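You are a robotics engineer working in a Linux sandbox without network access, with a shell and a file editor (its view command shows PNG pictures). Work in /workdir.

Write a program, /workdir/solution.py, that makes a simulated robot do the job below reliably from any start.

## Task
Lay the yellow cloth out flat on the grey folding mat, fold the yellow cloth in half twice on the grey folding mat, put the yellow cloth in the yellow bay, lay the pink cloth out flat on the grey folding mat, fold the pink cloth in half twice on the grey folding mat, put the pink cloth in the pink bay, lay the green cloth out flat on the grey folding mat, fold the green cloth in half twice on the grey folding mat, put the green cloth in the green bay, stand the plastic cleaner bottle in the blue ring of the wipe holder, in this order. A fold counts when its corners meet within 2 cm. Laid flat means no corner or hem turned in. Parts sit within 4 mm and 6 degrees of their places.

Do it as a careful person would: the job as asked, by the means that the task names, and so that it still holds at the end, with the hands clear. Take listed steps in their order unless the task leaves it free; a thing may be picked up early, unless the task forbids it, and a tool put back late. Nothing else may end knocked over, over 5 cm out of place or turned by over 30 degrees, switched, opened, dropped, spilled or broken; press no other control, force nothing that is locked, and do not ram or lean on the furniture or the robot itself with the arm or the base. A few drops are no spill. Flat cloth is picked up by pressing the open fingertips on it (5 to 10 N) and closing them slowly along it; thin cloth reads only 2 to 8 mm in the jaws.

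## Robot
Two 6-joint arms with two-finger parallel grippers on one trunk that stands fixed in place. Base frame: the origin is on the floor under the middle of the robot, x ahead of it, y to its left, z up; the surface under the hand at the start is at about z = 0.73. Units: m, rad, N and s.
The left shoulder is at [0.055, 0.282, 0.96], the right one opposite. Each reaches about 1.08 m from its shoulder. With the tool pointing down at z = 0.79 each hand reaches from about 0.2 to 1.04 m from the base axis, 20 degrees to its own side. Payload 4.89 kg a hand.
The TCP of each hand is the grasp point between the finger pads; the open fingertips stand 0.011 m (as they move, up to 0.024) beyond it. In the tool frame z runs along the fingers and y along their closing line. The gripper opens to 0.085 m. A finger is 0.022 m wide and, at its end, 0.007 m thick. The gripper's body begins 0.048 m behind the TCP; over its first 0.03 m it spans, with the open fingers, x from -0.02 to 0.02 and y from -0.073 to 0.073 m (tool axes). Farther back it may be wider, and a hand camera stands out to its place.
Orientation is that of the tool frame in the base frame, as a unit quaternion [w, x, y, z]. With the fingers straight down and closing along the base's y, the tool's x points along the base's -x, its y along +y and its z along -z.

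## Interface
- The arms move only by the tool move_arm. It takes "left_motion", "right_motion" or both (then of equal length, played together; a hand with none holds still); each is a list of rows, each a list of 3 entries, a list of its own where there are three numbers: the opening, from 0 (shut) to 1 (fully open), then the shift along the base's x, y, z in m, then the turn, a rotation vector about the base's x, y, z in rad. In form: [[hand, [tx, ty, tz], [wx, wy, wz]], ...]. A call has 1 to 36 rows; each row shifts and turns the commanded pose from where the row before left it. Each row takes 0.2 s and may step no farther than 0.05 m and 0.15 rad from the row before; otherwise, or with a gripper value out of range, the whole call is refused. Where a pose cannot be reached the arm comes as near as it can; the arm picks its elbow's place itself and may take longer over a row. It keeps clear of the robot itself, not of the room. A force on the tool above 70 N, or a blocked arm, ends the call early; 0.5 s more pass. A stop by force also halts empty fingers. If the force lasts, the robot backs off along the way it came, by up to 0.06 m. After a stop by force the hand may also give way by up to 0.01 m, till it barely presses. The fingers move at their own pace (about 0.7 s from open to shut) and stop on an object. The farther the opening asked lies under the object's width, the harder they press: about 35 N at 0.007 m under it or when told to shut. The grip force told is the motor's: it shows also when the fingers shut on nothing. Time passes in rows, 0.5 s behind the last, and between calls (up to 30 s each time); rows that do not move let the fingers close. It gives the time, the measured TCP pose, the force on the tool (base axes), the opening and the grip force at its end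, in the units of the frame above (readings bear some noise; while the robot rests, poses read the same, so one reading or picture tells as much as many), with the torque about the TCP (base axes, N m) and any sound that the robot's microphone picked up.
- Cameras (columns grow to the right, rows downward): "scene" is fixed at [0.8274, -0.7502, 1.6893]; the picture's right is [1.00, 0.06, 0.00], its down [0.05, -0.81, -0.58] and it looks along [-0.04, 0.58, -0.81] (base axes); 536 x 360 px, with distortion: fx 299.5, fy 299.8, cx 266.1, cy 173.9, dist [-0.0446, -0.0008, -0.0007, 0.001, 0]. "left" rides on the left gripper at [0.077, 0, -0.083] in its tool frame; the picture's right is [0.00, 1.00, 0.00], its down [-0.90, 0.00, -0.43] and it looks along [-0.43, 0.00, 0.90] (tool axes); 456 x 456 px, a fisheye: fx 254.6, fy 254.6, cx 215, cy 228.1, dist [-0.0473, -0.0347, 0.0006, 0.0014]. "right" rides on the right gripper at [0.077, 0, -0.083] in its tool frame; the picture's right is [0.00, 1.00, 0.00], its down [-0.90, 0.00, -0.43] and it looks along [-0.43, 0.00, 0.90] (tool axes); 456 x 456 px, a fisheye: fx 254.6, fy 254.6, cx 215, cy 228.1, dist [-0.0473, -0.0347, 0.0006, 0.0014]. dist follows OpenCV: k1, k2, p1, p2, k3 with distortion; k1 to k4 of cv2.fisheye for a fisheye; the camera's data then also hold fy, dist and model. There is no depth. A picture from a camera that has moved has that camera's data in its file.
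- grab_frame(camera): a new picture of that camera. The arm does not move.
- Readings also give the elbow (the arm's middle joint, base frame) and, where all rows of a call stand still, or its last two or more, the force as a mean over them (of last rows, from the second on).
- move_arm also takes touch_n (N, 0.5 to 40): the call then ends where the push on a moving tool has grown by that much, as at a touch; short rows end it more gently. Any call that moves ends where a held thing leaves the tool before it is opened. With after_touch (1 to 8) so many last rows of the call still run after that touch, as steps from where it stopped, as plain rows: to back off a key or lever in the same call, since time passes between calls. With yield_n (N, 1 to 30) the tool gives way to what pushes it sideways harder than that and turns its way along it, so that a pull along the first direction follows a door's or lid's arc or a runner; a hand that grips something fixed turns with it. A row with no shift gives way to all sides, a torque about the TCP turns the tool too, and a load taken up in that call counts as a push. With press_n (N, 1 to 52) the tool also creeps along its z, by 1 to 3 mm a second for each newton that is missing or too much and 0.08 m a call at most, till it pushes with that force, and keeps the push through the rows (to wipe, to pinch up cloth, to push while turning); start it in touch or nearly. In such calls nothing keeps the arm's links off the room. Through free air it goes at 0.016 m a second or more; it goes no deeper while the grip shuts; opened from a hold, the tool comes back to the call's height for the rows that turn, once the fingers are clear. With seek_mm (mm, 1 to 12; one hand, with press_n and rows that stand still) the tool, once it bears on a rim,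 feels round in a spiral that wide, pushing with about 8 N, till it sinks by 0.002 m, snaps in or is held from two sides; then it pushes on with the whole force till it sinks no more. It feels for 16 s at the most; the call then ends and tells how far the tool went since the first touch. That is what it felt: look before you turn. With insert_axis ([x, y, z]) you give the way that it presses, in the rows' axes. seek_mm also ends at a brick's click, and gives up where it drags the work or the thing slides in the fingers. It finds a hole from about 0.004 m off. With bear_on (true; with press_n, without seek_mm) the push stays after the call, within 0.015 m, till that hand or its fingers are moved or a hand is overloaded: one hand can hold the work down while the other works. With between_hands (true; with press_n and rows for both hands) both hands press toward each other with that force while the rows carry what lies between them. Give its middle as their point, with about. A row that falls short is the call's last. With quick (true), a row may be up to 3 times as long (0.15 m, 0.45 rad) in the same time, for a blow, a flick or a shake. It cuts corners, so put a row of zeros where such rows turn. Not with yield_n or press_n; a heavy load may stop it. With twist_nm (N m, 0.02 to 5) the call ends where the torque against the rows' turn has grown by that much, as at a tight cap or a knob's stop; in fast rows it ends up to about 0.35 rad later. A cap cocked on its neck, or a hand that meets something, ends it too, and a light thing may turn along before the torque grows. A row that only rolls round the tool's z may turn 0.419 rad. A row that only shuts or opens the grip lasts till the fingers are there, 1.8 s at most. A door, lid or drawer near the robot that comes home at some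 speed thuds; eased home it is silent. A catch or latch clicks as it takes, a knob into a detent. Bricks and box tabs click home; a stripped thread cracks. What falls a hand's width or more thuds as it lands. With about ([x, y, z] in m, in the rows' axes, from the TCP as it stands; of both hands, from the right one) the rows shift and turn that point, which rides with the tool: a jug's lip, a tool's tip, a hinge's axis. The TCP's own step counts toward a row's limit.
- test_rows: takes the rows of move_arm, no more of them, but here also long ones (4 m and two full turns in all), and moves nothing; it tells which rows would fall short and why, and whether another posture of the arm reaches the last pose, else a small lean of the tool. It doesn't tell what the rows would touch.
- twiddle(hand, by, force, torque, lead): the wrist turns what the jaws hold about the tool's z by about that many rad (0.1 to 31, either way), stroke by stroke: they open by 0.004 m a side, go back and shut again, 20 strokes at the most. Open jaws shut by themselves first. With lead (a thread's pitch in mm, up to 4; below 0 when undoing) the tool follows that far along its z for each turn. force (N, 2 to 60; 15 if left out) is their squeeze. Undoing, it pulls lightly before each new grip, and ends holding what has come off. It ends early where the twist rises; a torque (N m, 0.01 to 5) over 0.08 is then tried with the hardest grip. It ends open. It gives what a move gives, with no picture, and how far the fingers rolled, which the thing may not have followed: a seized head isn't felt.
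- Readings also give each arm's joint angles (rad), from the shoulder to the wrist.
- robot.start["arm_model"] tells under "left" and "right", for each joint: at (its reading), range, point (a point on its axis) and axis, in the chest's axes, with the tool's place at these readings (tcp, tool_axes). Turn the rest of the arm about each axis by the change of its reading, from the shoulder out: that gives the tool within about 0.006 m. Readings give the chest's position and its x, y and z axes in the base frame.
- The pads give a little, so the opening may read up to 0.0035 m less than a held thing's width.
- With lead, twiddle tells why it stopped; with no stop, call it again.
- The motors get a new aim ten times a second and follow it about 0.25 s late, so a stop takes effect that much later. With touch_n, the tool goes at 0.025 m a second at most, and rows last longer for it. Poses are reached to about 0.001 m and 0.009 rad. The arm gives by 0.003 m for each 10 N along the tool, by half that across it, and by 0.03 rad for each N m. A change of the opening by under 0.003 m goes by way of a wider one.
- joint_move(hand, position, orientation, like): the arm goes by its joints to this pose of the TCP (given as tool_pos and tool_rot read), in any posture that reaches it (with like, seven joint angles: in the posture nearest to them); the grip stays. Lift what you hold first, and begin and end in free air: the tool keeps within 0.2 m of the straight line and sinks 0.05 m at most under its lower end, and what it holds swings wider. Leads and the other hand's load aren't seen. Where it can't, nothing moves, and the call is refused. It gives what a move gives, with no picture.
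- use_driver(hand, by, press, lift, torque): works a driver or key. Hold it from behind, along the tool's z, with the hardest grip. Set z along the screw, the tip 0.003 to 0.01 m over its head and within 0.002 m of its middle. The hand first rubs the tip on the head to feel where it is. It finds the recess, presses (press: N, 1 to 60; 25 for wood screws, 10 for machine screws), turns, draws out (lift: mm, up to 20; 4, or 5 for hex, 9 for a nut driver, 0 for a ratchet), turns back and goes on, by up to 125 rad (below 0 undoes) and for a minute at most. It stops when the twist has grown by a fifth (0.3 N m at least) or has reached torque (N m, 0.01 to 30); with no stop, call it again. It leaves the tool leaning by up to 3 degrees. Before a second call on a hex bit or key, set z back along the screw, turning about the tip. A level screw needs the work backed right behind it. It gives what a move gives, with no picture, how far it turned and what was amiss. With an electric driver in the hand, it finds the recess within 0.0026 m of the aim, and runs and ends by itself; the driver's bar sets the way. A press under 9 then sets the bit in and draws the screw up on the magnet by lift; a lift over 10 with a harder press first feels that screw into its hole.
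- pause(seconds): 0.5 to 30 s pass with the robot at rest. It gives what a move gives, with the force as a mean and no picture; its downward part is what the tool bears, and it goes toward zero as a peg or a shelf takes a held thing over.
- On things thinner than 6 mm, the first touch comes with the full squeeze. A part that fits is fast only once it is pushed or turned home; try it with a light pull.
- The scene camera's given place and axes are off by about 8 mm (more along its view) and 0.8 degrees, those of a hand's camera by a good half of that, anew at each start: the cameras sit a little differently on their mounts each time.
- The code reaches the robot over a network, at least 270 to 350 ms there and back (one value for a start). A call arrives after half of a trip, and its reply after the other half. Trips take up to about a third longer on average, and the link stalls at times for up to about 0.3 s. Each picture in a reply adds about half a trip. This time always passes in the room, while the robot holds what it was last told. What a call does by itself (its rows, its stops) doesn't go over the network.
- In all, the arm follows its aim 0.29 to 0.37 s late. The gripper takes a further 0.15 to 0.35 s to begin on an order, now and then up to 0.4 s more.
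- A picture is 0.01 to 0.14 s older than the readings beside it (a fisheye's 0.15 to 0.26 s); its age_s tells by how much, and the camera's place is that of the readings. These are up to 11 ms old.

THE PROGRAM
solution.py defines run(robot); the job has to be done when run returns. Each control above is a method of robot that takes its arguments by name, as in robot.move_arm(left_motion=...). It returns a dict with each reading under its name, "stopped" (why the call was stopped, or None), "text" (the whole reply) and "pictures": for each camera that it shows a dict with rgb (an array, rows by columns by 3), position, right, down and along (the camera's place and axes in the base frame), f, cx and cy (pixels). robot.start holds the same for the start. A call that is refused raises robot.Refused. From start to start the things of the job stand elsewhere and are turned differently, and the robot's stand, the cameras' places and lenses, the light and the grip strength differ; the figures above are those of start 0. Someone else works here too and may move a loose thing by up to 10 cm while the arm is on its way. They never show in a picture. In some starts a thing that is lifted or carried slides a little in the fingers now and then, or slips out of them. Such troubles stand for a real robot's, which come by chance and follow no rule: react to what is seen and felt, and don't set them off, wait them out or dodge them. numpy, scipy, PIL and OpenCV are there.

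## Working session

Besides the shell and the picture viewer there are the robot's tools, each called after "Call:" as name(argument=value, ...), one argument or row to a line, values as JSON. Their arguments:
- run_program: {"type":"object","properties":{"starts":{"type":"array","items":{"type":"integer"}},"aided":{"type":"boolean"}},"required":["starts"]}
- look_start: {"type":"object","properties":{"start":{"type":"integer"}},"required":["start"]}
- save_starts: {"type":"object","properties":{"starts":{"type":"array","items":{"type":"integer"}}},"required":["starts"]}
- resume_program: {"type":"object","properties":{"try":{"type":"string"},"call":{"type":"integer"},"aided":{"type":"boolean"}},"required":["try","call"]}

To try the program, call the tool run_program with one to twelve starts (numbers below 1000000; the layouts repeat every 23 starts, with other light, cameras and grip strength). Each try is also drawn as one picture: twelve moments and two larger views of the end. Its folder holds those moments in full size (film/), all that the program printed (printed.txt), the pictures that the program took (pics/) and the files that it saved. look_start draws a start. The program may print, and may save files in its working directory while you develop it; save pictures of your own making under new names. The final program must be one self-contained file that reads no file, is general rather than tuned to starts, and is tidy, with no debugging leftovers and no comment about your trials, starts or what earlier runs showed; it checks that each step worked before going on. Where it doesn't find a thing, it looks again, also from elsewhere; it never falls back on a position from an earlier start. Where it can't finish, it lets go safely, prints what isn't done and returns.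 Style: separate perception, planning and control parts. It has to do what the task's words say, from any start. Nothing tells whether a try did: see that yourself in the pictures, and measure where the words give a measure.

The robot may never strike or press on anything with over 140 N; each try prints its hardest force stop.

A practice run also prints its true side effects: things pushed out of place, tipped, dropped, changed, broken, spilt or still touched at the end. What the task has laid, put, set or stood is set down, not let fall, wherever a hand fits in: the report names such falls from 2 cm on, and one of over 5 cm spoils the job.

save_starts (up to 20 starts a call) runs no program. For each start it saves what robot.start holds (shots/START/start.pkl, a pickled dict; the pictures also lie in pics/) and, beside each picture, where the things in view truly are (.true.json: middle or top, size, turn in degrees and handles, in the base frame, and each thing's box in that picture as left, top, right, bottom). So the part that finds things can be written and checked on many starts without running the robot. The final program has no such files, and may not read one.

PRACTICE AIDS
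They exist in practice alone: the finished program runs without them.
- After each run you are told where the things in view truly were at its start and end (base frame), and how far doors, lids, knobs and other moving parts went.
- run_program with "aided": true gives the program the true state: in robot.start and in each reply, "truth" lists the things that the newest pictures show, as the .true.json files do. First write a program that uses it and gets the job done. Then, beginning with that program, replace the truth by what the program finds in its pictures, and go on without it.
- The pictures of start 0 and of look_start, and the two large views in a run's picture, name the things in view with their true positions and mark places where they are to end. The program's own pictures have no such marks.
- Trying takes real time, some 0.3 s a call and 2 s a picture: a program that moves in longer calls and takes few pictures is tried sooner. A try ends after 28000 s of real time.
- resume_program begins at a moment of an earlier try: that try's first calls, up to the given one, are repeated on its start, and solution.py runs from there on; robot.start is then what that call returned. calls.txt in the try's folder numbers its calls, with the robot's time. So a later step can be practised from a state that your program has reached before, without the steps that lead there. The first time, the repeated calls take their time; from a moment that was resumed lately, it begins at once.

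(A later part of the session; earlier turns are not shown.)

```bash
cd /workdir && sed -n 276,445p src/3_planning.py
```

```text
    def off_holder(self, xy):
        """How far points lie outside the nearest bay; below zero in one."""
        return np.min([bay.outside(xy) for bay in self.bays.values()], axis=0)

    def floor(self, grip):
        """The height of the surface under a grip, or None where a finger would meet a wall or miss the table."""
        reach = grip.gap / 2 + 0.007
        points = np.array([grip.xy + a * 0.011 * grip.ridge + b * reach * perp(grip.ridge)
                           for a in (-1, 1) for b in np.linspace(-1, 1, 5)])
        outside = self.off_holder(points)
        if outside.min() > HOLDER_WALL + 0.004 and self.inland(points).min() > 0:
            return self.mat.z
        return HOLDER_FLOOR_Z if outside.max() < -0.003 else None

    def pinch_poses(self, hand, grip):
        """The poses just over the cloth in which a hand can make this grip."""
        ahead, z = arm_heading(hand, grip.xy), self.floor(grip)
        for yaw in ahead + wrap(bearing(grip.ridge) + np.array([0, np.pi]) - ahead) if z else ():
            way = heading(ahead + wrap(yaw - ahead, np.pi))
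            pose = reaching(hand, at(grip.xy, z + 0.003), yaw, grip.gap, grip.lean, way, spare=0.006)
            if norm(pose.lean - grip.lean) < 0.45 and self.clear({hand: pose}):
                yield pose.moved(finger_dip(pose) * UP)

    def choices(self, grips):
        """All the ways to pose the hands for these grips, the easiest first."""
        poses = product(*(self.pinch_poses(*item) for item in grips.items()))
        return sorted((dict(zip(grips, choice)) for choice in poses), key=awkwardness)

    def approach(self, poses, pinches):
        over = {hand: reaching(hand, pose.tip + 0.07 * UP, pose.yaw, pose.gap, pose.lean) for hand, pose in pinches.items()}
        stages = self.route(poses, {**{hand: self.park(hand) for hand in HANDS}, **over})
        return stages and stages + [{hand: pose.moved(0.01 * UP) for hand, pose in pinches.items()}, pinches]

    def carry(self, poses, grips, end, way, track, z=None, tilt=0.0, stretch=0.0):
        """The go that lifts the cloth at these grips and lays it toward way along a track, or None.

        The point midway between the hands ends at end, and the hands then lean ahead by tilt.
        """
        z = self.mat.z if z is None else z
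        middle = np.mean([grip.xy for grip in grips.values()], axis=0)
        over_holder = self.off_holder([middle, end]).min() < 0
        facing = sum(grip.facing for grip in grips.values())
        if len(grips) == 2:
            normal = perp(grips["left"].xy - middle)
            facing = normal * np.sign(normal @ facing)
        turn = wrap(bearing(way) - bearing(facing))
        spins = {hand: turn + wrap(bearing(way) - bearing(grip.facing) - turn) for hand, grip in grips.items()}

        def held(pinches, point, share=1.0, lean=LEVEL):
            stage = {}
            for hand, grip in grips.items():
                pose = reaching(hand, point + at(turned(grip.xy - middle, share * turn), 0),
                                pinches[hand].yaw + share * spins[hand], 0.0, turned(grip.lean, share * turn) + lean)
                stage[hand] = pose.moved(finger_dip(pose) * UP)
            return stage

        for pinches in self.choices(grips):
            points = [at(end - back * way, z + height) for back, height in track]
            lay = [held(pinches, point, lean=-way * tilt * (1 - back / track[0][0])) for point, (back, _) in zip(points, track)]
            if not (self.clear(pinches) and all(self.clear(stage) for stage in lay)):
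                continue
            raised = at(middle, points[0][2] if over_holder else min(z + 0.13, points[0][2]))
            shares = (0.0, 0.35, 0.7) if abs(turn) > 0.4 else (0.0,)
            lift = [held(pinches, raised + share * (points[0] - raised), share) for share in shares] + lay[:1]
            approach = self.approach(poses, pinches)
            if approach and self.passable(approach[-3], approach[-2:] + lift + lay[1:]):
                parting = zip(*([(hand, turned(shift, spins[hand]), gap) for shift, gap in grip.parting]
                                for hand, grip in grips.items()))
                return Handling(grips, approach, lift, lay[1:], list(parting), way, stretch)
        return None

    def slide(self, poses, grips, goals, turn, force, after):
        """The go that presses the fingertips on the cloth at these grips and slides them to the goals, or None."""
        for presses in self.choices(grips):
            goal = {hand: reaching(hand, at(xy, presses[hand].tip[2]), presses[hand].yaw + turn, presses[hand].gap, spare=0.006)
                    for hand, xy in goals.items()}
            approach = self.clear(presses) and self.clear({**presses, **goal}) and self.approach(poses, presses)
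            if approach:
                return Slide(grips, approach, goal, force, after)
        return None

    # ------------------------------------------------------------ laying flat

    def lanes(self):
        """The end and the direction of each line along which a cloth can be drawn out over the mat."""
        for slant, side in product((0.65, -0.65, 0.0), (1, -1)):
            way = side * heading(self.mat.yaw + np.pi / 2 + slant)
            middle = self.mat.point(-0.025, 0.005) if slant else self.mat.point(-0.05, 0.06)
            yield middle + 0.155 * way, way

    def trail(self, poses, grip, cloth):
        """One hand lifts the cloth and draws it out in a line, so that its corners show."""
        def cost(hand, end, way):
            crowded = min(cloth.room(end - back * way) for back in (0, 0.1, 0.2, 0.3, 0.36)) < 0.07
            far = max(norm(xy - SHOULDER[hand][:2]) for xy in (grip.xy, end, end - 0.37 * way))
            return abs(wrap(bearing(way) - bearing(grip.facing))) / 2 + 5 * norm(end - 0.37 * way - grip.xy) + 5 * crowded + 8 * far

        for hand, (end, way) in sorted(product(HANDS, self.lanes()), key=lambda choice: cost(choice[0], *choice[1])):
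            found = self.carry(poses, {hand: grip}, end, way, lay_track(0.32, 0.05))
            if found:
                return found
        return None

    def spread(self, poses, option):
        """Two hands lift the cloth, pull it taut and lay it over the mat.

        A cloth that hangs square is draped: it is let go beyond the table's edge, where the pleats fall open.
        """
        ahead = heading(self.mat.yaw)
        plans = []
        for pair in (option.grips, option.grips[::-1]):
            line = pair[0].xy - pair[1].xy
            turn = abs(wrap(bearing(line) - self.mat.yaw - np.pi / 2))
            side = np.sign(cross(pair[0].facing + pair[1].facing, line))
            if turn < 1.95:
                plans.append((turn + side * option.square, pair, side))
        for _, pair, side in sorted(plans, key=lambda plan: plan[0]):
            width = norm(pair[0].xy - pair[1].xy)
            aside, stretch = max(width - CLOTH_SIDE, 0) / 2, max(option.span - width, 0)
            if option.square:
                grips = [replace(grip, facing=-side * grip.facing, parting=()) for grip in pair]
                end = self.mat.point(-self.brink - (0.01 if side < 0 else 0.022), aside)
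                found = self.carry(poses, dict(zip(HANDS, grips)), end, -ahead, lay_track(0.21, 0.05), tilt=0.4, stretch=stretch)
                option.kind += 'D' if side < 0 else 'V'  #DBG
            else:
                end = self.mat.point(0.07 * side - 0.012, aside)
                found = self.carry(poses, dict(zip(HANDS, pair)), end, side * ahead, lay_track(0.22, 0.045), stretch=stretch)
            if found:
                return found
        return None

    def tow(self, poses, cloth):
        """Both hands slide a spread cloth by its far corners until it lies in the middle of the mat."""
        ahead, left = self.mat.normals()[:2]
        tips = [tip for tip in cloth.tips if self.inland(tip.xy) > 0.1]
        ends = [max(tips, key=lambda tip: tip.xy @ (ahead + SIDE[hand] * left), default=None) for hand in HANDS]
        if ends[0] is ends[1] or abs(norm(ends[0].xy - ends[1].xy) / CLOTH_SIDE - 1) > 0.12:
            return None
        along, width = unit(ends[0].xy - ends[1].xy), max(norm(ends[0].xy - ends[1].xy), CLOTH_SIDE) + 0.002
        gap, turn = 0.012, wrap(bearing(left) - bearing(along))
        back, inset = max(0.011, *(0.006 + 1.4 * norm(cloth.border_point(tip.xy) - tip.xy) for tip in ends)), 0.012
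        grips = {hand: Grip(tip.xy + back * perp(along) - inset * SIDE[hand] * along, perp(along), ahead, LEVEL, gap)
                 for hand, tip in zip(HANDS, ends)}
        goals = {hand: self.mat.point(CLOTH_SIDE / 2 - 0.012 - back, SIDE[hand] * (width / 2 - inset)) for hand in HANDS}
        found = self.slide(poses, grips, goals, turn, PRESS_FORCE,
                           Progress(held=[goal - CLOTH_SIDE * ahead for goal in goals.values()], towed=True))
        if found: log('chosen', 'TOW', {h: (np.round(g.xy, 3).tolist(), round(float(bearing(g.ridge)), 2)) for h, g in grips.items()})  #DBG
        return found

    def smooth(self, poses, cloth, progress):
        """One hand holds a nearly flat cloth down while the other strokes its worst corner or hem outward.

        The stroke runs along the weave, which doesn't stretch. It can't undo what lies tucked under the far hem.
        """
        depth, xy, normals = find_flaw(cloth)
        ahead = heading(self.mat.yaw)
        tries = sum(norm(xy - before) < 0.04 for before in progress.stroked)
        if tries >= len(normals) or depth > 0.04 or max(normal @ ahead for normal in normals) > 0.7:
            return None
        after = replace(progress, stroked=progress.stroked + [xy])
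        out, *aside = sorted(normals, key=lambda normal: abs(normal @ ahead), reverse=tries > 0)
        end = xy - 0.011 * sum(aside)
        stroke = Grip(end - ((1.4 if aside else 2) * depth + 0.016) * out, perp(out), out, LEVEL, 0.0)
        for lean, hand in product((0.0, 0.15, 0.3, 0.45), sorted(HANDS, key=lambda hand: -SIDE[hand] * out[1])):
            hold = Grip(end - 0.225 * out - 0.006 * sum(aside), out, out, LEVEL, 0.012, lean=lean * out)
            found = self.slide(poses, {hand: stroke, OTHER[hand]: hold}, {hand: end + 0.008 * out}, 0.0, STROKE_FORCE, after)
            if found:
                log('chosen', 'RUB%.0f' % (1000 * depth), {h: (np.round(g.xy, 3).tolist(), round(float(bearing(g.ridge)), 2)) for h, g in found.grips.items()})  #DBG
                return found
```

```bash
cd /workdir && cat src/4_control.py
```

```text
# ======================================================================================
# Control
# ======================================================================================

TROUBLE = ("its limit", "left the tool", "blocked")     # words in the robot's reasons for a stop
GOES, BOTTLE_GOES = 85, 6       # at each cloth and at the bottle, before giving up


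class Setback(Exception):
    """A step did not work out."""


class Arms:
    """Plays stages on the robot and keeps track of the commanded poses."""

    def __init__(self, robot):
        self.robot = robot
        self.reading = robot.start
        self.mounts = {camera: np.zeros(6) for camera in (*HANDS, "scene")}
        self.poses = {hand: Pose.measured(self.reading[hand + "_tool_pos"], self.reading[hand + "_tool_rot"], OPEN, 0.0)
                      for hand in HANDS}
        self.n = 0; self.t0 = time.time(); self.tag = ''  #DBG

    def gap(self, hand):
        return self.reading[hand + "_finger_gap"]

    def measured(self, hand):
        pose = self.poses[hand]
        return Pose.measured(self.reading[hand + "_tool_pos"], self.reading[hand + "_tool_rot"], pose.gap, pose.yaw)

    def move(self, *stages, hands=HANDS, settle=False, stride=0.045, **options):
        """Returns whether a touch or search that was asked for ended the move; any other early end is a setback."""
        track = [self.poses, *steps(self.poses, [*stages, *[{}] * (2 * settle)], stride)]
        for first in range(0, len(track) - 1, 36):
            part = track[first:first + 37]
            rows = {hand + "_motion": [self.row(a[hand], b[hand]) for a, b in zip(part, part[1:])] for hand in hands}
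            try:
                self.reading = self.robot.move_arm(**rows, **options)
            except self.robot.Refused as refusal:
                raise Setback(f"a move was refused: {refusal}") from refusal
            self.poses = dict(part[-1])
            stopped = self.reading["stopped"]
            r = self.reading  #DBG
            log('t', r['time_s'], 'real', int(time.time() - self.t0), 'rows', len(part) - 1, options, [l[:150] for l in r['text'].split('\n') if not l.startswith(('left_', 'right_', 'chest', 'time_s', 'left joints', 'right joints', 'truth'))])  #DBG
            for h in hands: log('    ', h, r[h + '_tool_pos'], 'err', np.round(1000 * (np.array(r[h + '_tool_pos']) - self.poses[h].pos), 1), 'yaw %.2f lean %.2f' % (self.poses[h].yaw, norm(self.poses[h].lean)), 'F', r[h + '_ft_force'], 'gap', r[h + '_finger_gap'], r[h + '_finger_force'])  #DBG
            astray = any(norm(self.measured(hand).pos - self.poses[hand].pos) > 0.02 for hand in hands)
            at_rest = settle and first + 37 >= len(track)
            if stopped or astray or at_rest or "press_n" in options:
                for hand in hands:
                    give = 0.0003 * max(self.reading[hand + "_ft_force"][2], 0) * ("press_n" in options)
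                    self.poses[hand] = self.measured(hand).moved(-give * UP)
            if stopped and options.keys() & {"touch_n", "seek_mm"} and not any(word in stopped for word in TROUBLE):
                return True
            if stopped or (astray and "press_n" not in options):
                raise Setback(stopped or "a hand fell short of its goal")
        return False

    @staticmethod
    def row(a, b):
        turn = cv2.Rodrigues(b.axes @ a.axes.T)[0].ravel()
        return [float(min(b.gap / OPEN, 1)), (b.pos - a.pos).tolist(), turn.tolist()]

    def look(self, camera):
        picture = self.robot.grab_frame(camera=camera)["pictures"][camera]
        self.n += 1; log('look', self.n, camera, self.tag)  #DBG
        pickle.dump({'pic': picture, 'mount': self.mounts[camera]}, open('f%03d_%s_%s.pkl' % (self.n, camera, self.tag), 'wb'))  #DBG
        return View(camera, picture, self.mounts[camera])


class Job:
    """The steps of the job, each checked before the next."""

    def __init__(self, robot):
        self.arms = Arms(robot)
        self.plan = Planner()
        self.ring = None

    # ------------------------------------------------------------ moving and looking

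    def go(self, goal, first=()):
        """Takes the stages in first, then a free way to the goal, and comes to rest."""
        poses = self.arms.poses
        for stage in first:
            poses = {**poses, **stage}
        route = self.plan.route(poses, goal)
        if route is None:
            if first:
                self.arms.move(*first)
            raise Setback("there is no free way for the hands")
        self.arms.move(*first, *route, settle=True)

    def views_from(self, goal, cameras=HANDS):
        if any(norm(pose.pos - self.arms.poses[hand].pos) + abs(pose.yaw - self.arms.poses[hand].yaw) > 0.03
               for hand, pose in goal.items()):
            self.go(goal)
        return [self.arms.look(camera) for camera in cameras]

    def views_of(self, xy, hand=None):
        hand, goals = self.plan.viewpoints(xy, hand)
        goals.sort(key=lambda goal: norm(goal[hand].pos - self.arms.poses[hand].pos))
        return [self.views_from(goal, [hand])[0] for goal in goals]

    def search(self, finder, views, what):
        """What finder makes of the views at hand, else of views from further places over the table."""
        found = finder(views)
        for ahead, left in ((0.75, 0.15), (0.92, 0.15), (0.75, 0.33), (0.92, 0.42), (0.7, 0.55)):
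            if found is None:
                goal = {hand: self.plan.lookout(hand, [ahead, min(left * SIDE[hand], 0.36)], height=0.28) for hand in HANDS}
                found = finder(self.views_from(goal, (*HANDS, "scene")))
        if found is None:
            raise Setback(f"the {what} is not to be seen")
        return found

    def survey(self):
        """Finds the mat, the bays and the ring, and calibrates the hand cameras on the mat's edges."""
        def first(finder):
            return lambda views: next((found for found in map(finder, views) if found is not None), None)

        self.arms.tag = 'cal'  #DBG
        plan, scene = self.plan, self.arms.look("scene")
        plan.mat = self.search(first(find_mat), [scene], "mat")
        views = [view for goal in plan.calibration_poses() for view in self.views_from(goal)]
        plan.mat, mounts = calibrate(views, first(find_mat)(views) or plan.mat)
        self.arms.mounts.update(mounts)
        plan.brink = find_brink(views, plan.mat)
        log('mat', plan.mat, mounts, plan.brink)  #DBG
        for colour in CLOTHS:
            plan.bays[colour] = self.search(first(lambda view: find_bay(view, colour)), views + [scene], colour + " bay")
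        self.arms.tag = 'bays'  #DBG
        holder = np.mean([bay.centre for bay in plan.bays.values()], axis=0)
        close = self.views_of(holder + [0.05, 0])
        for colour, bay in plan.bays.items():
            nearest_first = sorted(close, key=lambda view: norm(view.place[:2] - bay.centre))
            plan.bays[colour] = first(lambda view: find_bay(view, colour))(nearest_first) or bay
        self.ring = self.search(lambda seen: find_ring(seen, holder), close, "blue ring")
        plan.cap = find_cap(views + close + [scene])
        log('bays', plan.bays, 'cap', plan.cap, self.ring)  #DBG

    def see(self, colour):
        """The cloth of this colour as it lies now."""
        plan = self.plan
        views = self.views_from(plan.watch())
        cap = find_cap(views)
        plan.cap = plan.cap if cap is None else cap
        spot = self.search(lambda seen: spot_cloth(seen, colour, plan.bays[colour]), views, colour + " cloth")
        if plan.mat.outside(spot) > 0.0:
            views = self.views_of(spot)
        cloth = find_cloth(views, colour, Grid(spot, 0.25, 0.001), plan.mat.z, plan.bays)
        if cloth is None:
            raise Setback(f"the {colour} cloth is not where it was spotted")
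        q = cloth.quad  #DBG
        log('SEE', self.arms.tag, 'area %.4f' % cloth.area, 'centre', q.centre, 'sides', q.sides, 'gaps', q.gaps, 'stray', q.stray, 'skew', q.skew, 'yaw', wrap(bearing(q.normals[0]), np.pi / 2))  #DBG
        return cloth

    # ------------------------------------------------------------ handling cloth

    def nest(self, hand, targets, shift):
        """Readies two loose layers for one pinch, which by itself takes only the top one; returns the pose for it.

        The fingertips slide the top layer back, raise a ridge in the one under it and slide the top one over that.
        """
        arms, pose, lifted, narrow = self.arms, targets[hand], 0.016 * UP, 0.022
        start = pose.moved(at(0.0055 * unit(shift), 0))
        arms.move({hand: start}, {}, {}, {}, {hand: start.moved(at(shift, 0))}, {}, hands=list(targets), stride=0.004, press_n=PRESS_FORCE)
        arms.move({hand: arms.poses[hand].moved(lifted / 2)}, {hand: pose.moved(lifted / 2)}, {hand: pose}, hands=[hand], settle=True)
        self.peek(hand)  #DBG
        arms.move({hand: pose}, {}, {}, {hand: pose.moved(gap=0.012)}, hands=[hand], press_n=PRESS_FORCE)
        behind = start.moved(at(shift, 0), narrow)
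        arms.move({hand: arms.poses[hand].moved(lifted / 4)}, {hand: pose.moved(lifted, narrow)}, {},
                  {hand: behind.moved(lifted)}, {hand: behind}, hands=[hand], settle=True)
        self.peek(hand)  #DBG
        arms.move({}, {}, {}, {hand: start.moved(gap=narrow)}, {}, hands=[hand], stride=0.004, press_n=6)
        self.peek(hand)  #DBG
        return replace(start, pos=at(start.pos, arms.poses[hand].pos[2]), gap=narrow)

    def peek(self, hand):  #DBG
        if OPT.get('peek'): tag = self.arms.tag; self.arms.tag = 'p' + tag; self.arms.look(hand); self.arms.tag = tag  #DBG

    def closeup(self, xy):  #DBG
        tag = self.arms.tag; self.arms.tag = 'c' + tag  #DBG
        self.views_from({'right': self.plan.lookout('right', xy + [0.06, 0], height=0.09), 'left': self.plan.park('left')}, ['right']); self.arms.tag = tag  #DBG

    def shut(self, targets, grips):
        """Presses the open fingertips on the cloth, shuts them, and eases off so that they grip in full."""
        arms, hands = self.arms, list(targets)
        closing = [{hand: pose.moved(gap=0.0) for hand, pose in targets.items()}]
        if any(grips[hand].drift is not None for hand in hands):
            closing = [{hand: pose.moved(at(share * grips[hand].drift, 0), (1 - share) * pose.gap)
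                        for hand, pose in targets.items()} for share in np.linspace(0, 1, 9)[1:]] + [{}, {}]
        arms.move(targets, {}, {}, *closing, hands=hands, press_n=PRESS_FORCE)
        arms.move({hand: arms.measured(hand).moved(0.0005 * UP) for hand in hands}, {}, hands=hands)
        weak = [hand for hand in hands if arms.reading[hand + "_finger_force"] < 15
                and arms.gap(hand) > (0.0013 if grips[hand].firm else 0.005)]
        if weak:
            eased = {hand: arms.poses[hand].moved(0.0012 * UP) for hand in weak}
            arms.move(eased, {hand: pose.moved(gap=arms.gap(hand) + 0.004) for hand, pose in eased.items()}, eased, {}, hands=weak)

    def tip_pleats(self, grips):
        """A pleat with a flat top props the fingers apart; taken again a little aside, it tips over."""
        arms = self.arms
        for aside in (0.004, -0.008):
            propped = {hand: arms.poses[hand] for hand, grip in grips.items() if grip.firm and arms.gap(hand) > 0.008}
            if propped:
                log('PROPPED', {h: arms.gap(h) for h in propped})  #DBG
                opened = {hand: pose.moved(0.002 * UP, 0.024) for hand, pose in propped.items()}
                arms.move(opened, {}, hands=list(propped))
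                self.shut({hand: pose.moved(aside * pose.axes[:, 1]) for hand, pose in opened.items()},
                          {hand: replace(grips[hand], drift=None) for hand in propped})

    def pinch(self, handling):
        """Pinches the cloth at each grip; a miss is tried again further in."""
        arms, grips = self.arms, handling.grips
        arms.move(*handling.approach, settle=True)
        targets = handling.approach[-1]
        for _ in range(2):
            nested = {hand: self.nest(hand, targets, grips[hand].peel) for hand in targets if grips[hand].peel is not None}
            self.shut({**targets, **nested}, grips)
            self.tip_pleats(grips)
            targets = {hand: pose.moved(at(grips[hand].inward, 0), pose.gap + 0.004)
                       for hand, pose in targets.items() if arms.gap(hand) < grips[hand].least}
            log('PINCH', {h: arms.gap(h) for h in grips})  #DBG
            if not targets:
                return
            opened = {hand: arms.poses[hand].moved(0.002 * UP, 0.02) for hand in targets}
            arms.move(opened, {}, {hand: pose.moved(0.012 * UP) for hand, pose in opened.items()},
                      {hand: pose.moved(0.012 * UP) for hand, pose in targets.items()}, {}, targets, hands=list(targets))
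        raise Setback("the fingers did not get hold of the cloth")

    def handle(self, handling, colour):
        """Pinches the cloth up, lays it down, lets go and returns where the fingers left it."""
        plan, arms, hands = self.plan, self.arms, list(handling.grips)
        self.pinch(handling)
        stride = 0.035 if any(grip.firm for grip in handling.grips.values()) else 0.045
        arms.move(*handling.lift, hands=hands, stride=stride)
        lay = handling.lay
        if handling.stretch > 0:
            top = dict(arms.poses)
            apart = unit(top["left"].tip - top["right"].tip) * handling.stretch / 2
            arms.move({hand: top[hand].moved(SIDE[hand] * apart) for hand in HANDS}, touch_n=2.0)
            lay = plan.stretched(lay, top, arms.poses)
        if OPT.get('peek'): tag = arms.tag; arms.tag = 'p' + tag; [arms.look(h) for h in hands]; arms.tag = tag  #DBG
        if any(arms.gap(hand) < 0.001 for hand in hands):
            raise Setback("the cloth slipped out")
        arms.move(*lay, hands=hands, stride=stride)
        held = [pose.tip[:2] for pose in lay[-1].values()]
        if plan.inland(held[0]) < 0:
            cover = cover_behind(arms.look("scene"), colour, plan.mat.point(-plan.brink))
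            log('COVER', cover)  #DBG
            if cover < 0.5:
                raise Setback("the cloth might slide off the table")
        self.release(hands, handling.parting)
        return held

    def slide(self, slide):
        """Presses the fingertips on the cloth, slides them and lifts them off again."""
        arms = self.arms
        arms.move(*slide.approach, settle=True)
        arms.move({}, {}, {}, {}, slide.goal, {}, stride=0.012 if len(slide.goal) == 2 else 0.007, press_n=slide.force)
        self.go(self.plan.watch(), [{hand: pose.moved(rise * UP) for hand, pose in arms.poses.items()} for rise in (0.008, 0.03)])

    def release(self, hands, parting=()):
        """Lets go, pressing on the cloth through the steps of a parting, and brings the hands back over the mat."""
        arms, stages = self.arms, []
        held = {hand: arms.poses[hand] for hand in hands}
        if parting:
            opening = [{hand: held[hand].moved(at(shift, 0) + (tip_length(0) - tip_length(gap)) * held[hand].axis, gap)
                        for hand, shift, gap in step} for step in parting]
            arms.move({}, {}, *opening, hands=hands, stride=0.008, press_n=PARTING_FORCE)
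        else:
            stages = [{hand: pose.moved(0.002 * UP, arms.gap(hand) + 0.014) for hand, pose in held.items()}, {}, {}, {}]
        poses = {**arms.poses, **(stages[0] if stages else {})}
        back = {hand: poses[hand].moved(-0.03 * poses[hand].axis) for hand in hands}
        up = {hand: reaching(hand, pose.tip + 0.06 * UP, pose.yaw, pose.gap, pose.lean) for hand, pose in back.items()}
        self.go(self.plan.watch(), [*stages, back, up])

    def recover(self):
        """After a setback: clears the hands; what they hold aloft or over the table's edge is laid on the mat."""
        plan, arms = self.plan, self.arms
        inland = {hand: plan.inland(pose.tip[:2]) for hand, pose in arms.poses.items()}
        holding = [hand for hand, pose in arms.poses.items() if pose.gap == 0 and arms.gap(hand) > 0.001
                   and (pose.tip[2] > TABLE_Z + 0.04 or inland[hand] < 0.02)]
        free = {hand: arms.poses[hand].moved(gap=0.03) for hand in HANDS if hand not in holding}
        raised = {}
        for hand, pose in {**arms.poses, **free}.items():
            xy = pose.tip[:2] + (hand in holding) * max(0.12 - inland[hand], 0) * heading(plan.mat.yaw)
            raised[hand] = reaching(hand, at(xy, max(pose.tip[2], TABLE_Z + 0.15)), pose.yaw, pose.gap, pose.lean)
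        arms.move(free, {}, {}, raised)
        if holding:
            hand = max(holding, key=arms.gap)
            other, (end, way) = OTHER[hand], list(plan.lanes())[4 + (hand == "right")]
            lane = [{hand: reaching(hand, at(end - back * way, plan.mat.z + height), arms.poses[hand].yaw, 0.0)}
                    for back, height in lay_track(0.3, 0.02)]
            self.go({other: plan.park(other), **lane[0]}, [{other: arms.poses[other].moved(gap=0.03)}, {}, {}])
            arms.move(*lane[1:], hands=[hand])
            self.release([hand])

    def folds_of(self, cloth, progress):
        """How often the cloth is neatly folded on the mat, given how it was before the last go; else None."""
        if self.plan.mat.outside(cloth.quad.corners).max() > 0.003:
            return None
        if is_flat(cloth):
            return 0
        if progress.folds == 0 and is_halved(cloth):
            return 1
        if progress.folds == 1 and is_quartered(cloth, progress.crease, progress.loose):
            return 2
        return None

    def put_away(self, colour):
        """Lays a cloth flat, folds it twice and stows it; after a step that fails it lays it flat anew."""
        plan, arms, bay = self.plan, self.arms, self.plan.bays[colour]
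        progress, upset = Progress(), False
        for _ in range(GOES):
            self.count = getattr(self, 'count', -1) + 1; arms.tag = '%s%d' % (colour[0], self.count); OPT.get('vary', lambda: 0)()  #DBG
            go = None
            try:
                if upset:
                    self.recover()
                    upset = False
                cloth = self.see(colour)
                if progress.folds == 1: self.closeup(cloth.quad.centre)  #DBG
                progress.folds = self.folds_of(cloth, progress)
                log('FOLDS', progress.folds); OPT['peek'] = progress.folds in (1, ); OPT['folds'] = progress.folds; OPT.get('cap', lambda f: 0)(progress.folds)  #DBG
                go = plan.next_go(arms.poses, cloth, progress, bay)
                if go is None:
                    raise Setback("no grip on the cloth can be reached")
                if isinstance(go, Slide):
                    self.slide(go)
                    progress = go.after
                else:
                    progress = progress.after(go, self.handle(go, colour))
                if progress.folds == 2: arms.tag = 'bay' + arms.tag; self.closeup(bay.centre); arms.tag = 'o' + arms.tag; log('LOOSE', arms.tag, progress.loose); self.views_from(plan.corner_lookout(bay, progress.loose), ['right']); arms.tag = arms.tag[1:]  #DBG
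                if progress.folds == 2 and is_stowed(self.views_of(bay.centre), colour, bay):
                    return
            except Setback as setback:  #DBG
                log('SETBACK', setback)  #DBG
#FINAL            except Setback:
                tried = [grip.xy for grip in go.grips.values()] if go else []
                progress, upset = Progress(held=progress.held, missed=progress.missed + tried), True
        raise Setback(f"the {colour} cloth would not lie as it should")

    # ------------------------------------------------------------ the bottle

    def see_cap(self, views=()):
        """The middle of the bottle's cap, from close by."""
        plan = self.plan
        if plan.cap is not None:
            views = self.views_of(plan.cap[:2] - [0.15, 0], "right")
        rough = self.search(find_cap, views, "bottle")
        if plan.cap is None or norm(rough - plan.cap) > 0.06:
            plan.cap = rough
            close = find_cap(self.views_of(rough[:2] - [0.15, 0], "right"))
            rough = rough if close is None else close
        plan.cap = rough
        log('CAP', rough)  #DBG
        return rough

    def grasp_bottle(self, cap):
        """Takes the upright bottle by its body; returns where its foot is and the hand's lean."""
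        plan, arms = self.plan, self.arms
        foot = at(cap, cap[2] - CAP_HEIGHT if cap[2] - CAP_HEIGHT > TABLE_Z + 0.012 else TABLE_Z)
        lean = plan.bottle_lean(foot)
        if lean is None:
            raise Setback("the bottle is out of reach")
        grasp = plan.bottle_pose(foot, OPEN, lean)
        if not shows_cap(self.views_from({"right": grasp.moved(-0.1 * grasp.axis)}, ["right"])[0], cap):
            raise Setback("the bottle is not where it was")
        arms.move({"right": grasp}, hands=["right"], stride=0.02, settle=True)
        arms.move({"right": grasp.moved(gap=0.0)}, hands=["right"], settle=True)
        if abs(arms.gap("right") - BOTTLE_WIDTH) > 0.008:
            raise Setback("the fingers missed the bottle")
        return foot, lean

    def seat_bottle(self, foot, lean):
        """Carries the held bottle over the ring and feels it in; if it won't go in, back to where it stood."""
        plan, arms = self.plan, self.arms

        def foot_height():
            return arms.measured("right").pos[2] - BOTTLE_GRIP - HOLDER_FLOOR_Z

        track = [{"right": plan.bottle_pose(point, 0.0, lean)} for point in plan.bottle_track(foot, self.ring)]
        arms.move(*track, hands=["right"], stride=0.03, settle=True)
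        arms.look('right')  #DBG
        self.lower_bottle()
        log('FOOT', foot_height())  #DBG
        if foot_height() > 0.015:
            arms.move({}, {}, hands=["right"], press_n=10, seek_mm=8, insert_axis=[0, 0, -1])
            log('FOOT', foot_height())  #DBG
        if foot_height() > 0.022:
            arms.move(*track[::-1], hands=["right"], stride=0.03, settle=True)
            raise Setback("the bottle does not go into the ring")
        self.free_bottle()
        plan.cap = at(self.ring.centre, HOLDER_FLOOR_Z + CAP_HEIGHT)

    def lower_bottle(self):
        """Lowers the held bottle until it stands on something."""
        pose = self.arms.poses["right"]
        self.arms.move({"right": replace(pose, pos=at(pose.pos, TABLE_Z + BOTTLE_GRIP - 0.005))},
                       hands=["right"], stride=0.004, touch_n=4.0)

    def free_bottle(self):
        pose = self.arms.poses["right"].moved(gap=OPEN)
        self.arms.move({"right": pose}, {}, {"right": pose.moved(-0.12 * pose.axis)}, hands=["right"], stride=0.02)

    def stand_bottle(self):
        """Stands the bottle in its ring and looks whether it is there."""
        arms = self.arms
        arms.tag = 'bottle'  #DBG
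        for _ in range(BOTTLE_GOES):
            try:
                cap = self.see_cap()
                if norm(cap[:2] - self.ring.centre) < 0.01 and abs(cap[2] - CAP_HEIGHT - HOLDER_FLOOR_Z) < 0.012:
                    return
                if cap[2] < TABLE_Z + 0.09: raise Setback('lying')  #DBG
                self.seat_bottle(*self.grasp_bottle(cap))
            except Setback as setback:  #DBG
                log('SETBACK', setback)  #DBG
#FINAL            except Setback:
                if arms.poses["right"].gap == 0 and arms.gap("right") > BOTTLE_WIDTH / 2:
                    self.lower_bottle()
                self.free_bottle()
        raise Setback("the bottle would not stand in its ring")

    def let_go(self):
        """Leaves the hands empty and away from the work, as far as the robot still can."""
        with suppress(Setback):
            self.recover()
        with suppress(Setback):
            self.go({hand: self.plan.park(hand) for hand in HANDS})


def run(robot):
    job = Job(robot)
    todo = [f"the {colour} cloth is not folded and in its bay" for colour in CLOTHS] + ["the bottle is not in its ring"]
    try:
        job.survey()
        for colour in CLOTHS:
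            job.put_away(colour)
            todo.pop(0)
        job.stand_bottle()
        print("All three cloths lie folded in their bays, and the bottle stands in its ring.")
    except Setback as setback:
        job.let_go()
        print(f"Stopped, as {setback}. Not done: {'; '.join(todo)}.")
```

```bash
cd /workdir && sed -n 1,330p src/2_perception.py
```

```text
# ======================================================================================
# Perception
# ======================================================================================

# Hue, its tolerance (degrees) and the least saturation of each colour.
COLOURS = {"yellow": (47, 17, 0.38), "pink": (338, 24, 0.2), "green": (138, 35, 0.24),
           "blue": (212, 22, 0.4), "orange": (14, 14, 0.55)}


class View:
    """One picture with its camera model; mount is the camera's shift and turn in its own axes."""

    def __init__(self, camera, picture, mount=np.zeros(6)):
        self.camera = camera
        self.rgb = np.asarray(picture["rgb"])
        self.fisheye = picture.get("model") == "fisheye"
        self.focal = np.array([picture["f"], picture.get("fy", picture["f"])])
        self.centre = np.array([picture["cx"], picture["cy"]])
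        self.dist = np.array(picture.get("dist", np.zeros(5)), float)
        self.given_place = np.array(picture["position"], float)
        self.given_axes = Rotation.from_matrix([picture["right"], picture["down"], picture["along"]]).as_matrix()
        self.correct(mount)

    def correct(self, mount):
        self.place = self.given_place + mount[:3] @ self.given_axes
        self.axes = Rotation.from_rotvec(mount[3:]).as_matrix().T @ self.given_axes

    def project(self, points):
        x, y, z = np.moveaxis((np.asarray(points, float) - self.place) @ self.axes.T, -1, 0)
        k = self.dist
        if self.fisheye:
            r = np.maximum(np.hypot(x, y), 1e-9)
            angle = np.arctan2(r, z)
            t = np.minimum(angle, 1.25) ** 2
            scale = angle * (1 + t * (k[0] + t * (k[1] + t * (k[2] + t * k[3])))) / r
            u, v = x * scale, y * scale
        else:
            x, y = x / np.maximum(z, 1e-3), y / np.maximum(z, 1e-3)
            t = np.minimum(x * x + y * y, 2.5)
            scale = 1 + t * (k[0] + t * (k[1] + t * k[4]))
            u = x * scale + 2 * k[2] * x * y + k[3] * (t + 2 * x * x)
            v = y * scale + k[2] * (t + 2 * y * y) + 2 * k[3] * x * y
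        return np.stack([u, v], -1) * self.focal + self.centre

    def rays(self, pixels):
        pixels = np.asarray(pixels, float).reshape(-1, 1, 2)
        matrix = np.array([[self.focal[0], 0, self.centre[0]], [0, self.focal[1], self.centre[1]], [0, 0, 1]])
        undistort = cv2.fisheye.undistortPoints if self.fisheye else cv2.undistortPoints
        flat = undistort(pixels, matrix, self.dist)[:, 0]
        return unit(np.c_[flat, np.ones(len(flat))] @ self.axes)

    def on_plane(self, pixels, z):
        rays = self.rays(pixels)
        return (self.place + rays * ((z - self.place[2]) / rays[:, 2])[:, None])[:, :2]


class Grid:
    """A top view of part of the table: rows run along -x, columns along -y."""

    def __init__(self, centre, half, step):
        half = np.broadcast_to(half, 2)
        self.step = step
        self.corner = np.asarray(centre[:2], float) + half
        self.shape = tuple(int(round(2 * h / step)) for h in half)

    def xy(self, pixels):
        return self.corner - np.asarray(pixels, float)[..., ::-1] * self.step

    def pixels(self, xy):
        return ((self.corner - np.asarray(xy, float)) / self.step)[..., ::-1]

    def warp(self, view, z, cell=8):
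        """The picture as it would look from above if all that it shows lay at height z."""
        rows, cols = (n // cell + 3 for n in self.shape)
        xy = self.xy(np.moveaxis(np.indices((rows, cols))[::-1], 0, -1) * cell - (cell + 1) / 2)
        coarse = view.project(np.dstack([xy, np.full((rows, cols), z)])).astype(np.float32)
        fine = cv2.resize(coarse, None, fx=cell, fy=cell)[cell:cell + self.shape[0], cell:cell + self.shape[1]]
        return cv2.remap(view.rgb, np.ascontiguousarray(fine), None, cv2.INTER_LINEAR).astype(np.float32)

    def fill(self, mask, square, value, margin=0.0):
        reach = square.side / 2 + margin
        corners = [square.point(a * reach, b * reach) for a, b in ((1, 1), (1, -1), (-1, -1), (-1, 1))]
        cv2.fillPoly(mask, [np.round(self.pixels(corners)).astype(np.int32)], value)


def sample(image, pixels):
    return cv2.remap(image, np.asarray(pixels, np.float32), None, cv2.INTER_LINEAR)


def balanced(image):
    """The picture with the colour cast of its greys taken out, scaled to 0..1."""
    few = image[::5, ::5].reshape(-1, 3).astype(np.float32)
    grey = few[(few.min(1) > 40) & (few.max(1) < 245) & (np.ptp(few, axis=1) < 0.2 * few.max(1))]
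    gain = 1 / np.median(grey / grey.mean(1, keepdims=True), axis=0) if len(grey) > 50 else np.ones(3)
    return (image * (gain / 255).astype(np.float32)).astype(np.float32)


def colour_mask(image, colour):
    """Where a balanced picture has this colour; a blurred border is cut halfway."""
    hue, tolerance, saturation = COLOURS[colour]
    h, s, v = cv2.split(cv2.cvtColor(cv2.GaussianBlur(image, (0, 0), 0.8), cv2.COLOR_RGB2HSV))
    loose = (np.abs(wrap(h - hue, 360)) < tolerance) & (v > 0.07)
    core = loose & (s > saturation)
    if core.sum() < 20:
        return core.astype(np.uint8)
    chroma = s * v
    mask = loose & ((chroma > 0.5 * np.median(chroma[core])) | (s > 0.8 * np.median(s[core])))
    return mask.astype(np.uint8) & cv2.dilate(core.astype(np.uint8), np.ones((5, 5)))


def blobs(mask):
    """The outer contours of a mask, the largest first."""
    return sorted(cv2.findContours(mask, cv2.RETR_EXTERNAL, cv2.CHAIN_APPROX_NONE)[0],
                  key=cv2.contourArea, reverse=True)


def area_of(polygon):
    return cross(polygon, np.roll(polygon, -1, 0)).sum() / 2


def outline_of(mask, grid):
    """The border of the largest blob: smoothed, counterclockwise, a point each millimetre."""
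    found = blobs(mask)
    if not found or cv2.contourArea(found[0]) * grid.step ** 2 < 0.002:
        return None
    points = grid.xy(found[0][:, 0])
    points = sum(w * np.roll(points, k, 0) for k, w in zip(range(-2, 3), (1, 2, 3, 2, 1))) / 9
    points = points if area_of(points) > 0 else points[::-1]
    closed = np.vstack([points, points[:1]])
    run = np.r_[0, np.cumsum(norm(np.diff(closed, axis=0)))]
    even = np.linspace(0, run[-1], int(run[-1] / 0.001), endpoint=False)
    points = np.c_[np.interp(even, run, closed[:, 0]), np.interp(even, run, closed[:, 1])]
    along = unit(np.roll(points, -2, 0) - np.roll(points, 2, 0))
    return points + 0.5 * grid.step * np.c_[along[:, 1], -along[:, 0]]


def fit_line(points):
    """A point on the line through the points, and its direction from the first toward the last."""
    x, y, px, py = cv2.fitLine((points * 1000).astype(np.float32), cv2.DIST_HUBER, 1.0, 0.01, 0.01).ravel()
    direction = np.array([x, y], float)
    return np.array([px, py], float) / 1000, direction * (1 if direction @ (points[-1] - points[0]) > 0 else -1)


def meet(line, other):
    (p, d), (q, e) = line, other
    return p + d * cross(q - p, e) / (cross(d, e) or 1e-9)


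def triangulate(places, rays):
    """The point nearest to all the rays, and its greatest distance from one of them."""
    across = [np.eye(3) - np.outer(ray, ray) for ray in rays]
    point = np.linalg.lstsq(sum(across), sum(m @ p for m, p in zip(across, places)), rcond=None)[0]
    return point, max(norm(m @ (point - p)) for m, p in zip(across, places))


# ---------------------------------------------------------------- the mat and the cameras

def find_mat(view):
    """The large plain light square on the table, roughly."""
    grid = Grid(TABLE_MIDDLE, TABLE_HALF, 0.003)
    top = cv2.GaussianBlur(grid.warp(view, TABLE_Z), (0, 0), 0.8)
    grey = top.mean(2)
    plain = np.ptp(top, axis=2) < 0.22 * grey
    best, best_fill = None, 0.85
    for level in range(70, 220, 15):
        mask = cv2.morphologyEx((plain & (grey > level)).astype(np.uint8), cv2.MORPH_OPEN, np.ones((9, 9)))
        for contour in blobs(mask):
            box = grid.xy(cv2.boxPoints(cv2.minAreaRect(contour)))
            sides = norm(box[1:3] - box[:2])
            fill = cv2.contourArea(contour) * grid.step ** 2 / max(sides.max(), 1e-3) ** 2
            if 1.05 * CLOTH_SIDE < sides.min() and sides.max() < 1.8 * CLOTH_SIDE and fill > best_fill:
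                best = Square(box.mean(0), wrap(bearing(box[1] - box[0]), np.pi / 2), sides.mean(), MAT_Z)
                best_fill = fill
    return best


def mat_edge_pixels(view, mat, span):
    """Pixels where the light mat meets the dark table, and the number of the side that each lies on."""
    grey = view.rgb.astype(np.float32).mean(2)
    chroma = np.ptp(view.rgb, axis=2).astype(np.float32)
    across = np.arange(-span, span, 0.0005)
    pixels, sides = [], []
    for side, normal in enumerate(mat.normals()):
        feet = mat.centre + mat.side * (normal / 2 + np.outer(np.linspace(-0.46, 0.46, 24), perp(normal)))
        xy = feet[:, None] + across[:, None] * normal
        scan = view.project(np.dstack([xy, np.full(xy.shape[:2], mat.z)]))
        level, tint = sample(grey, scan), sample(chroma, scan)
        drop = -cv2.Sobel(cv2.GaussianBlur(level, (13, 1), 2.0), cv2.CV_32F, 1, 0, ksize=1)
        for i, j in enumerate(drop.argmax(1)):
            if not 9 <= j < len(across) - 9:
                continue
            inner, outer = level[i, j - 9], level[i, j + 9]
            if 0.25 * inner < outer < 0.75 * inner and tint[i, j - 9:j + 9].max() < 0.22 * inner:
                before, peak, after = drop[i, j - 1:j + 2]
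                shift = 0.5 * (before - after) / min(before - 2 * peak + after, -1e-6)
                pixels.append(scan[i, j] + shift * (scan[i, j + 1] - scan[i, j]))
                sides.append(side)
    return np.reshape(pixels, (-1, 2)), np.array(sides, int)


def calibrate(views, mat):
    """Fits the mat (at its known height) and the hand cameras' mounts to the mat's edges in the views."""
    guess = np.r_[mat.centre, mat.yaw, mat.side, np.zeros(12)]
    doubt = np.r_[np.ones(4), ([0.004] * 3 + [0.007] * 3) * 2]

    def apply(x):
        mounts = {"left": x[4:10], "right": x[10:]}
        for view in views:
            view.correct(mounts[view.camera])
        return Square(x[:2], x[2], x[3], mat.z), mounts

    def misfit(x, edges):
        square = apply(x)[0]
        parts = [(x - guess) / doubt]
        for view, (pixels, sides) in zip(views, edges):
            if len(sides):
                out = ((view.on_plane(pixels, mat.z) - square.centre) * square.normals()[sides]).sum(1)
                parts.append((out - square.side / 2) / 0.001)
        return np.concatenate(parts)

    x = guess
    for span in (0.024, 0.009):
        square = apply(x)[0]
        edges = [mat_edge_pixels(view, square, span) for view in views]
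        x = least_squares(misfit, x, args=(edges,), loss="cauchy", f_scale=100 * span, x_scale=0.003, max_nfev=15).x
    return apply(x)


def find_brink(views, mat):
    """How far the table reaches in front of the mat's middle: there its tint gives way to the floor's."""
    out = mat.side / 2 + np.arange(0.006, 0.12, 0.001)
    xy = np.array([[mat.point(-ahead, left) for ahead in out] for left in np.linspace(-0.4, 0.4, 30) * mat.side])
    change = np.zeros(len(out) - 8)
    for view in views:
        colour = sample(view.rgb.astype(np.float32), view.project(np.dstack([xy, np.full(xy.shape[:2], TABLE_Z)])))
        seen, warmth = colour.min(2) > 15, np.log((colour[..., 0] + 1) / (colour[..., 2] + 1))
        change += np.median(np.where(seen[:, 8:] & seen[:, :-8], warmth[:, 8:] - warmth[:, :-8], 0), axis=0)
    return out[4 + np.convolve(np.abs(change), np.ones(7), "same").argmax()]


# ---------------------------------------------------------------- cloth

@dataclass
class Tip:
    """A point where a cloth's outline turns sharply outward."""
    xy: np.ndarray
    legs: np.ndarray        # the directions in which the outline leaves it
    angle: float            # between the legs
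    straight: float         # how far both legs run straight
    height: float = 0.0     # above the surface

    @property
    def outward(self):
        return -unit(self.legs.sum(0))

    @property
    def cornerness(self):
        """0..1: how much it looks like a real corner of the cloth lying flat."""
        square = bell(self.angle - np.pi / 2, 0.3)
        return square * min(self.straight / 0.04, 1) * (0.3 + 0.7 * bell(max(self.height, 0), 0.012))


def outline_turns(outline, span):
    """The angle between the chords that reach so many points back and ahead from each point."""
    return wrap(bearing(np.roll(outline, -span, 0) - outline) - bearing(outline - np.roll(outline, span, 0)))


def find_tips(outline):
    turn = outline_turns(outline, 10)
    peaks = (turn > 0.5) & (turn >= np.max([np.roll(turn, k) for k in range(-9, 10)], axis=0))
    tips = []
    for i in np.flatnonzero(peaks):
        lines, straight = [], []
        for way in (1, -1):
            leg = outline[(i + way * np.arange(4, 70)) % len(outline)]
            point, direction = fit_line(leg[:19])
            strays = np.abs(cross(leg - point, direction)) > 0.001 + 0.08 * norm(leg - leg[0])
            lines.append((point, direction))
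            straight.append(0.001 * (4 + np.argmax(np.r_[strays, True])))
        legs = np.array([direction for _, direction in lines])
        apex = meet(*lines)
        sharp = norm(apex - outline[i]) < 0.0045
        tips.append(Tip(apex if sharp else outline[i], legs, np.arccos(np.clip(legs[0] @ legs[1], -1, 1)),
                        min(straight) * (1 if sharp else 0.4)))
    return tips


def pair_tips(views, tip_sets, z):
    """The tips that both views show, placed in space."""
    matches = []
    for (i, a), (j, b) in product(*map(enumerate, tip_sets)):
        if norm(a.xy - b.xy) < 0.04 and a.outward @ b.outward > 0.6:
            rays = [unit(at(tip.xy, z) - view.place) for tip, view in zip((a, b), views)]
            point, miss = triangulate([view.place for view in views], rays)
            if miss < 0.003 and -0.007 < point[2] - z < 0.05:
                matches.append((miss + 0.1 * abs(point[2] - z), i, j, point))
    tips, used = [], set()
    for _, i, j, point in sorted(matches, key=lambda match: match[0]):
        if not used & {(0, i), (1, j)}:
            used |= {(0, i), (1, j)}
            a, b = tip_sets[0][i], tip_sets[1][j]
            angle = max(a.angle, b.angle, key=lambda value: abs(value - np.pi / 2))
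            tips.append(Tip(point[:2], unit(a.legs + b.legs), (a.angle + b.angle + angle) / 3,
                            (a.straight + b.straight) / 2, point[2] - z))
    return tips


@dataclass
class Quad:
    """Four straight sides fitted to an outline."""
    corners: np.ndarray     # counterclockwise
    gaps: np.ndarray        # from each corner to the outline
    stray: float            # the outline's greatest distance from the sides

    @property
    def centre(self):
        return self.corners.mean(0)

    @property
    def sides(self):
        return norm(np.roll(self.corners, -1, 0) - self.corners)

    @property
    def middles(self):
        return (np.roll(self.corners, -1, 0) + self.corners) / 2

    @property
    def normals(self):
        along = unit(np.roll(self.corners, -1, 0) - self.corners)
        return np.c_[along[:, 1], -along[:, 0]]
```

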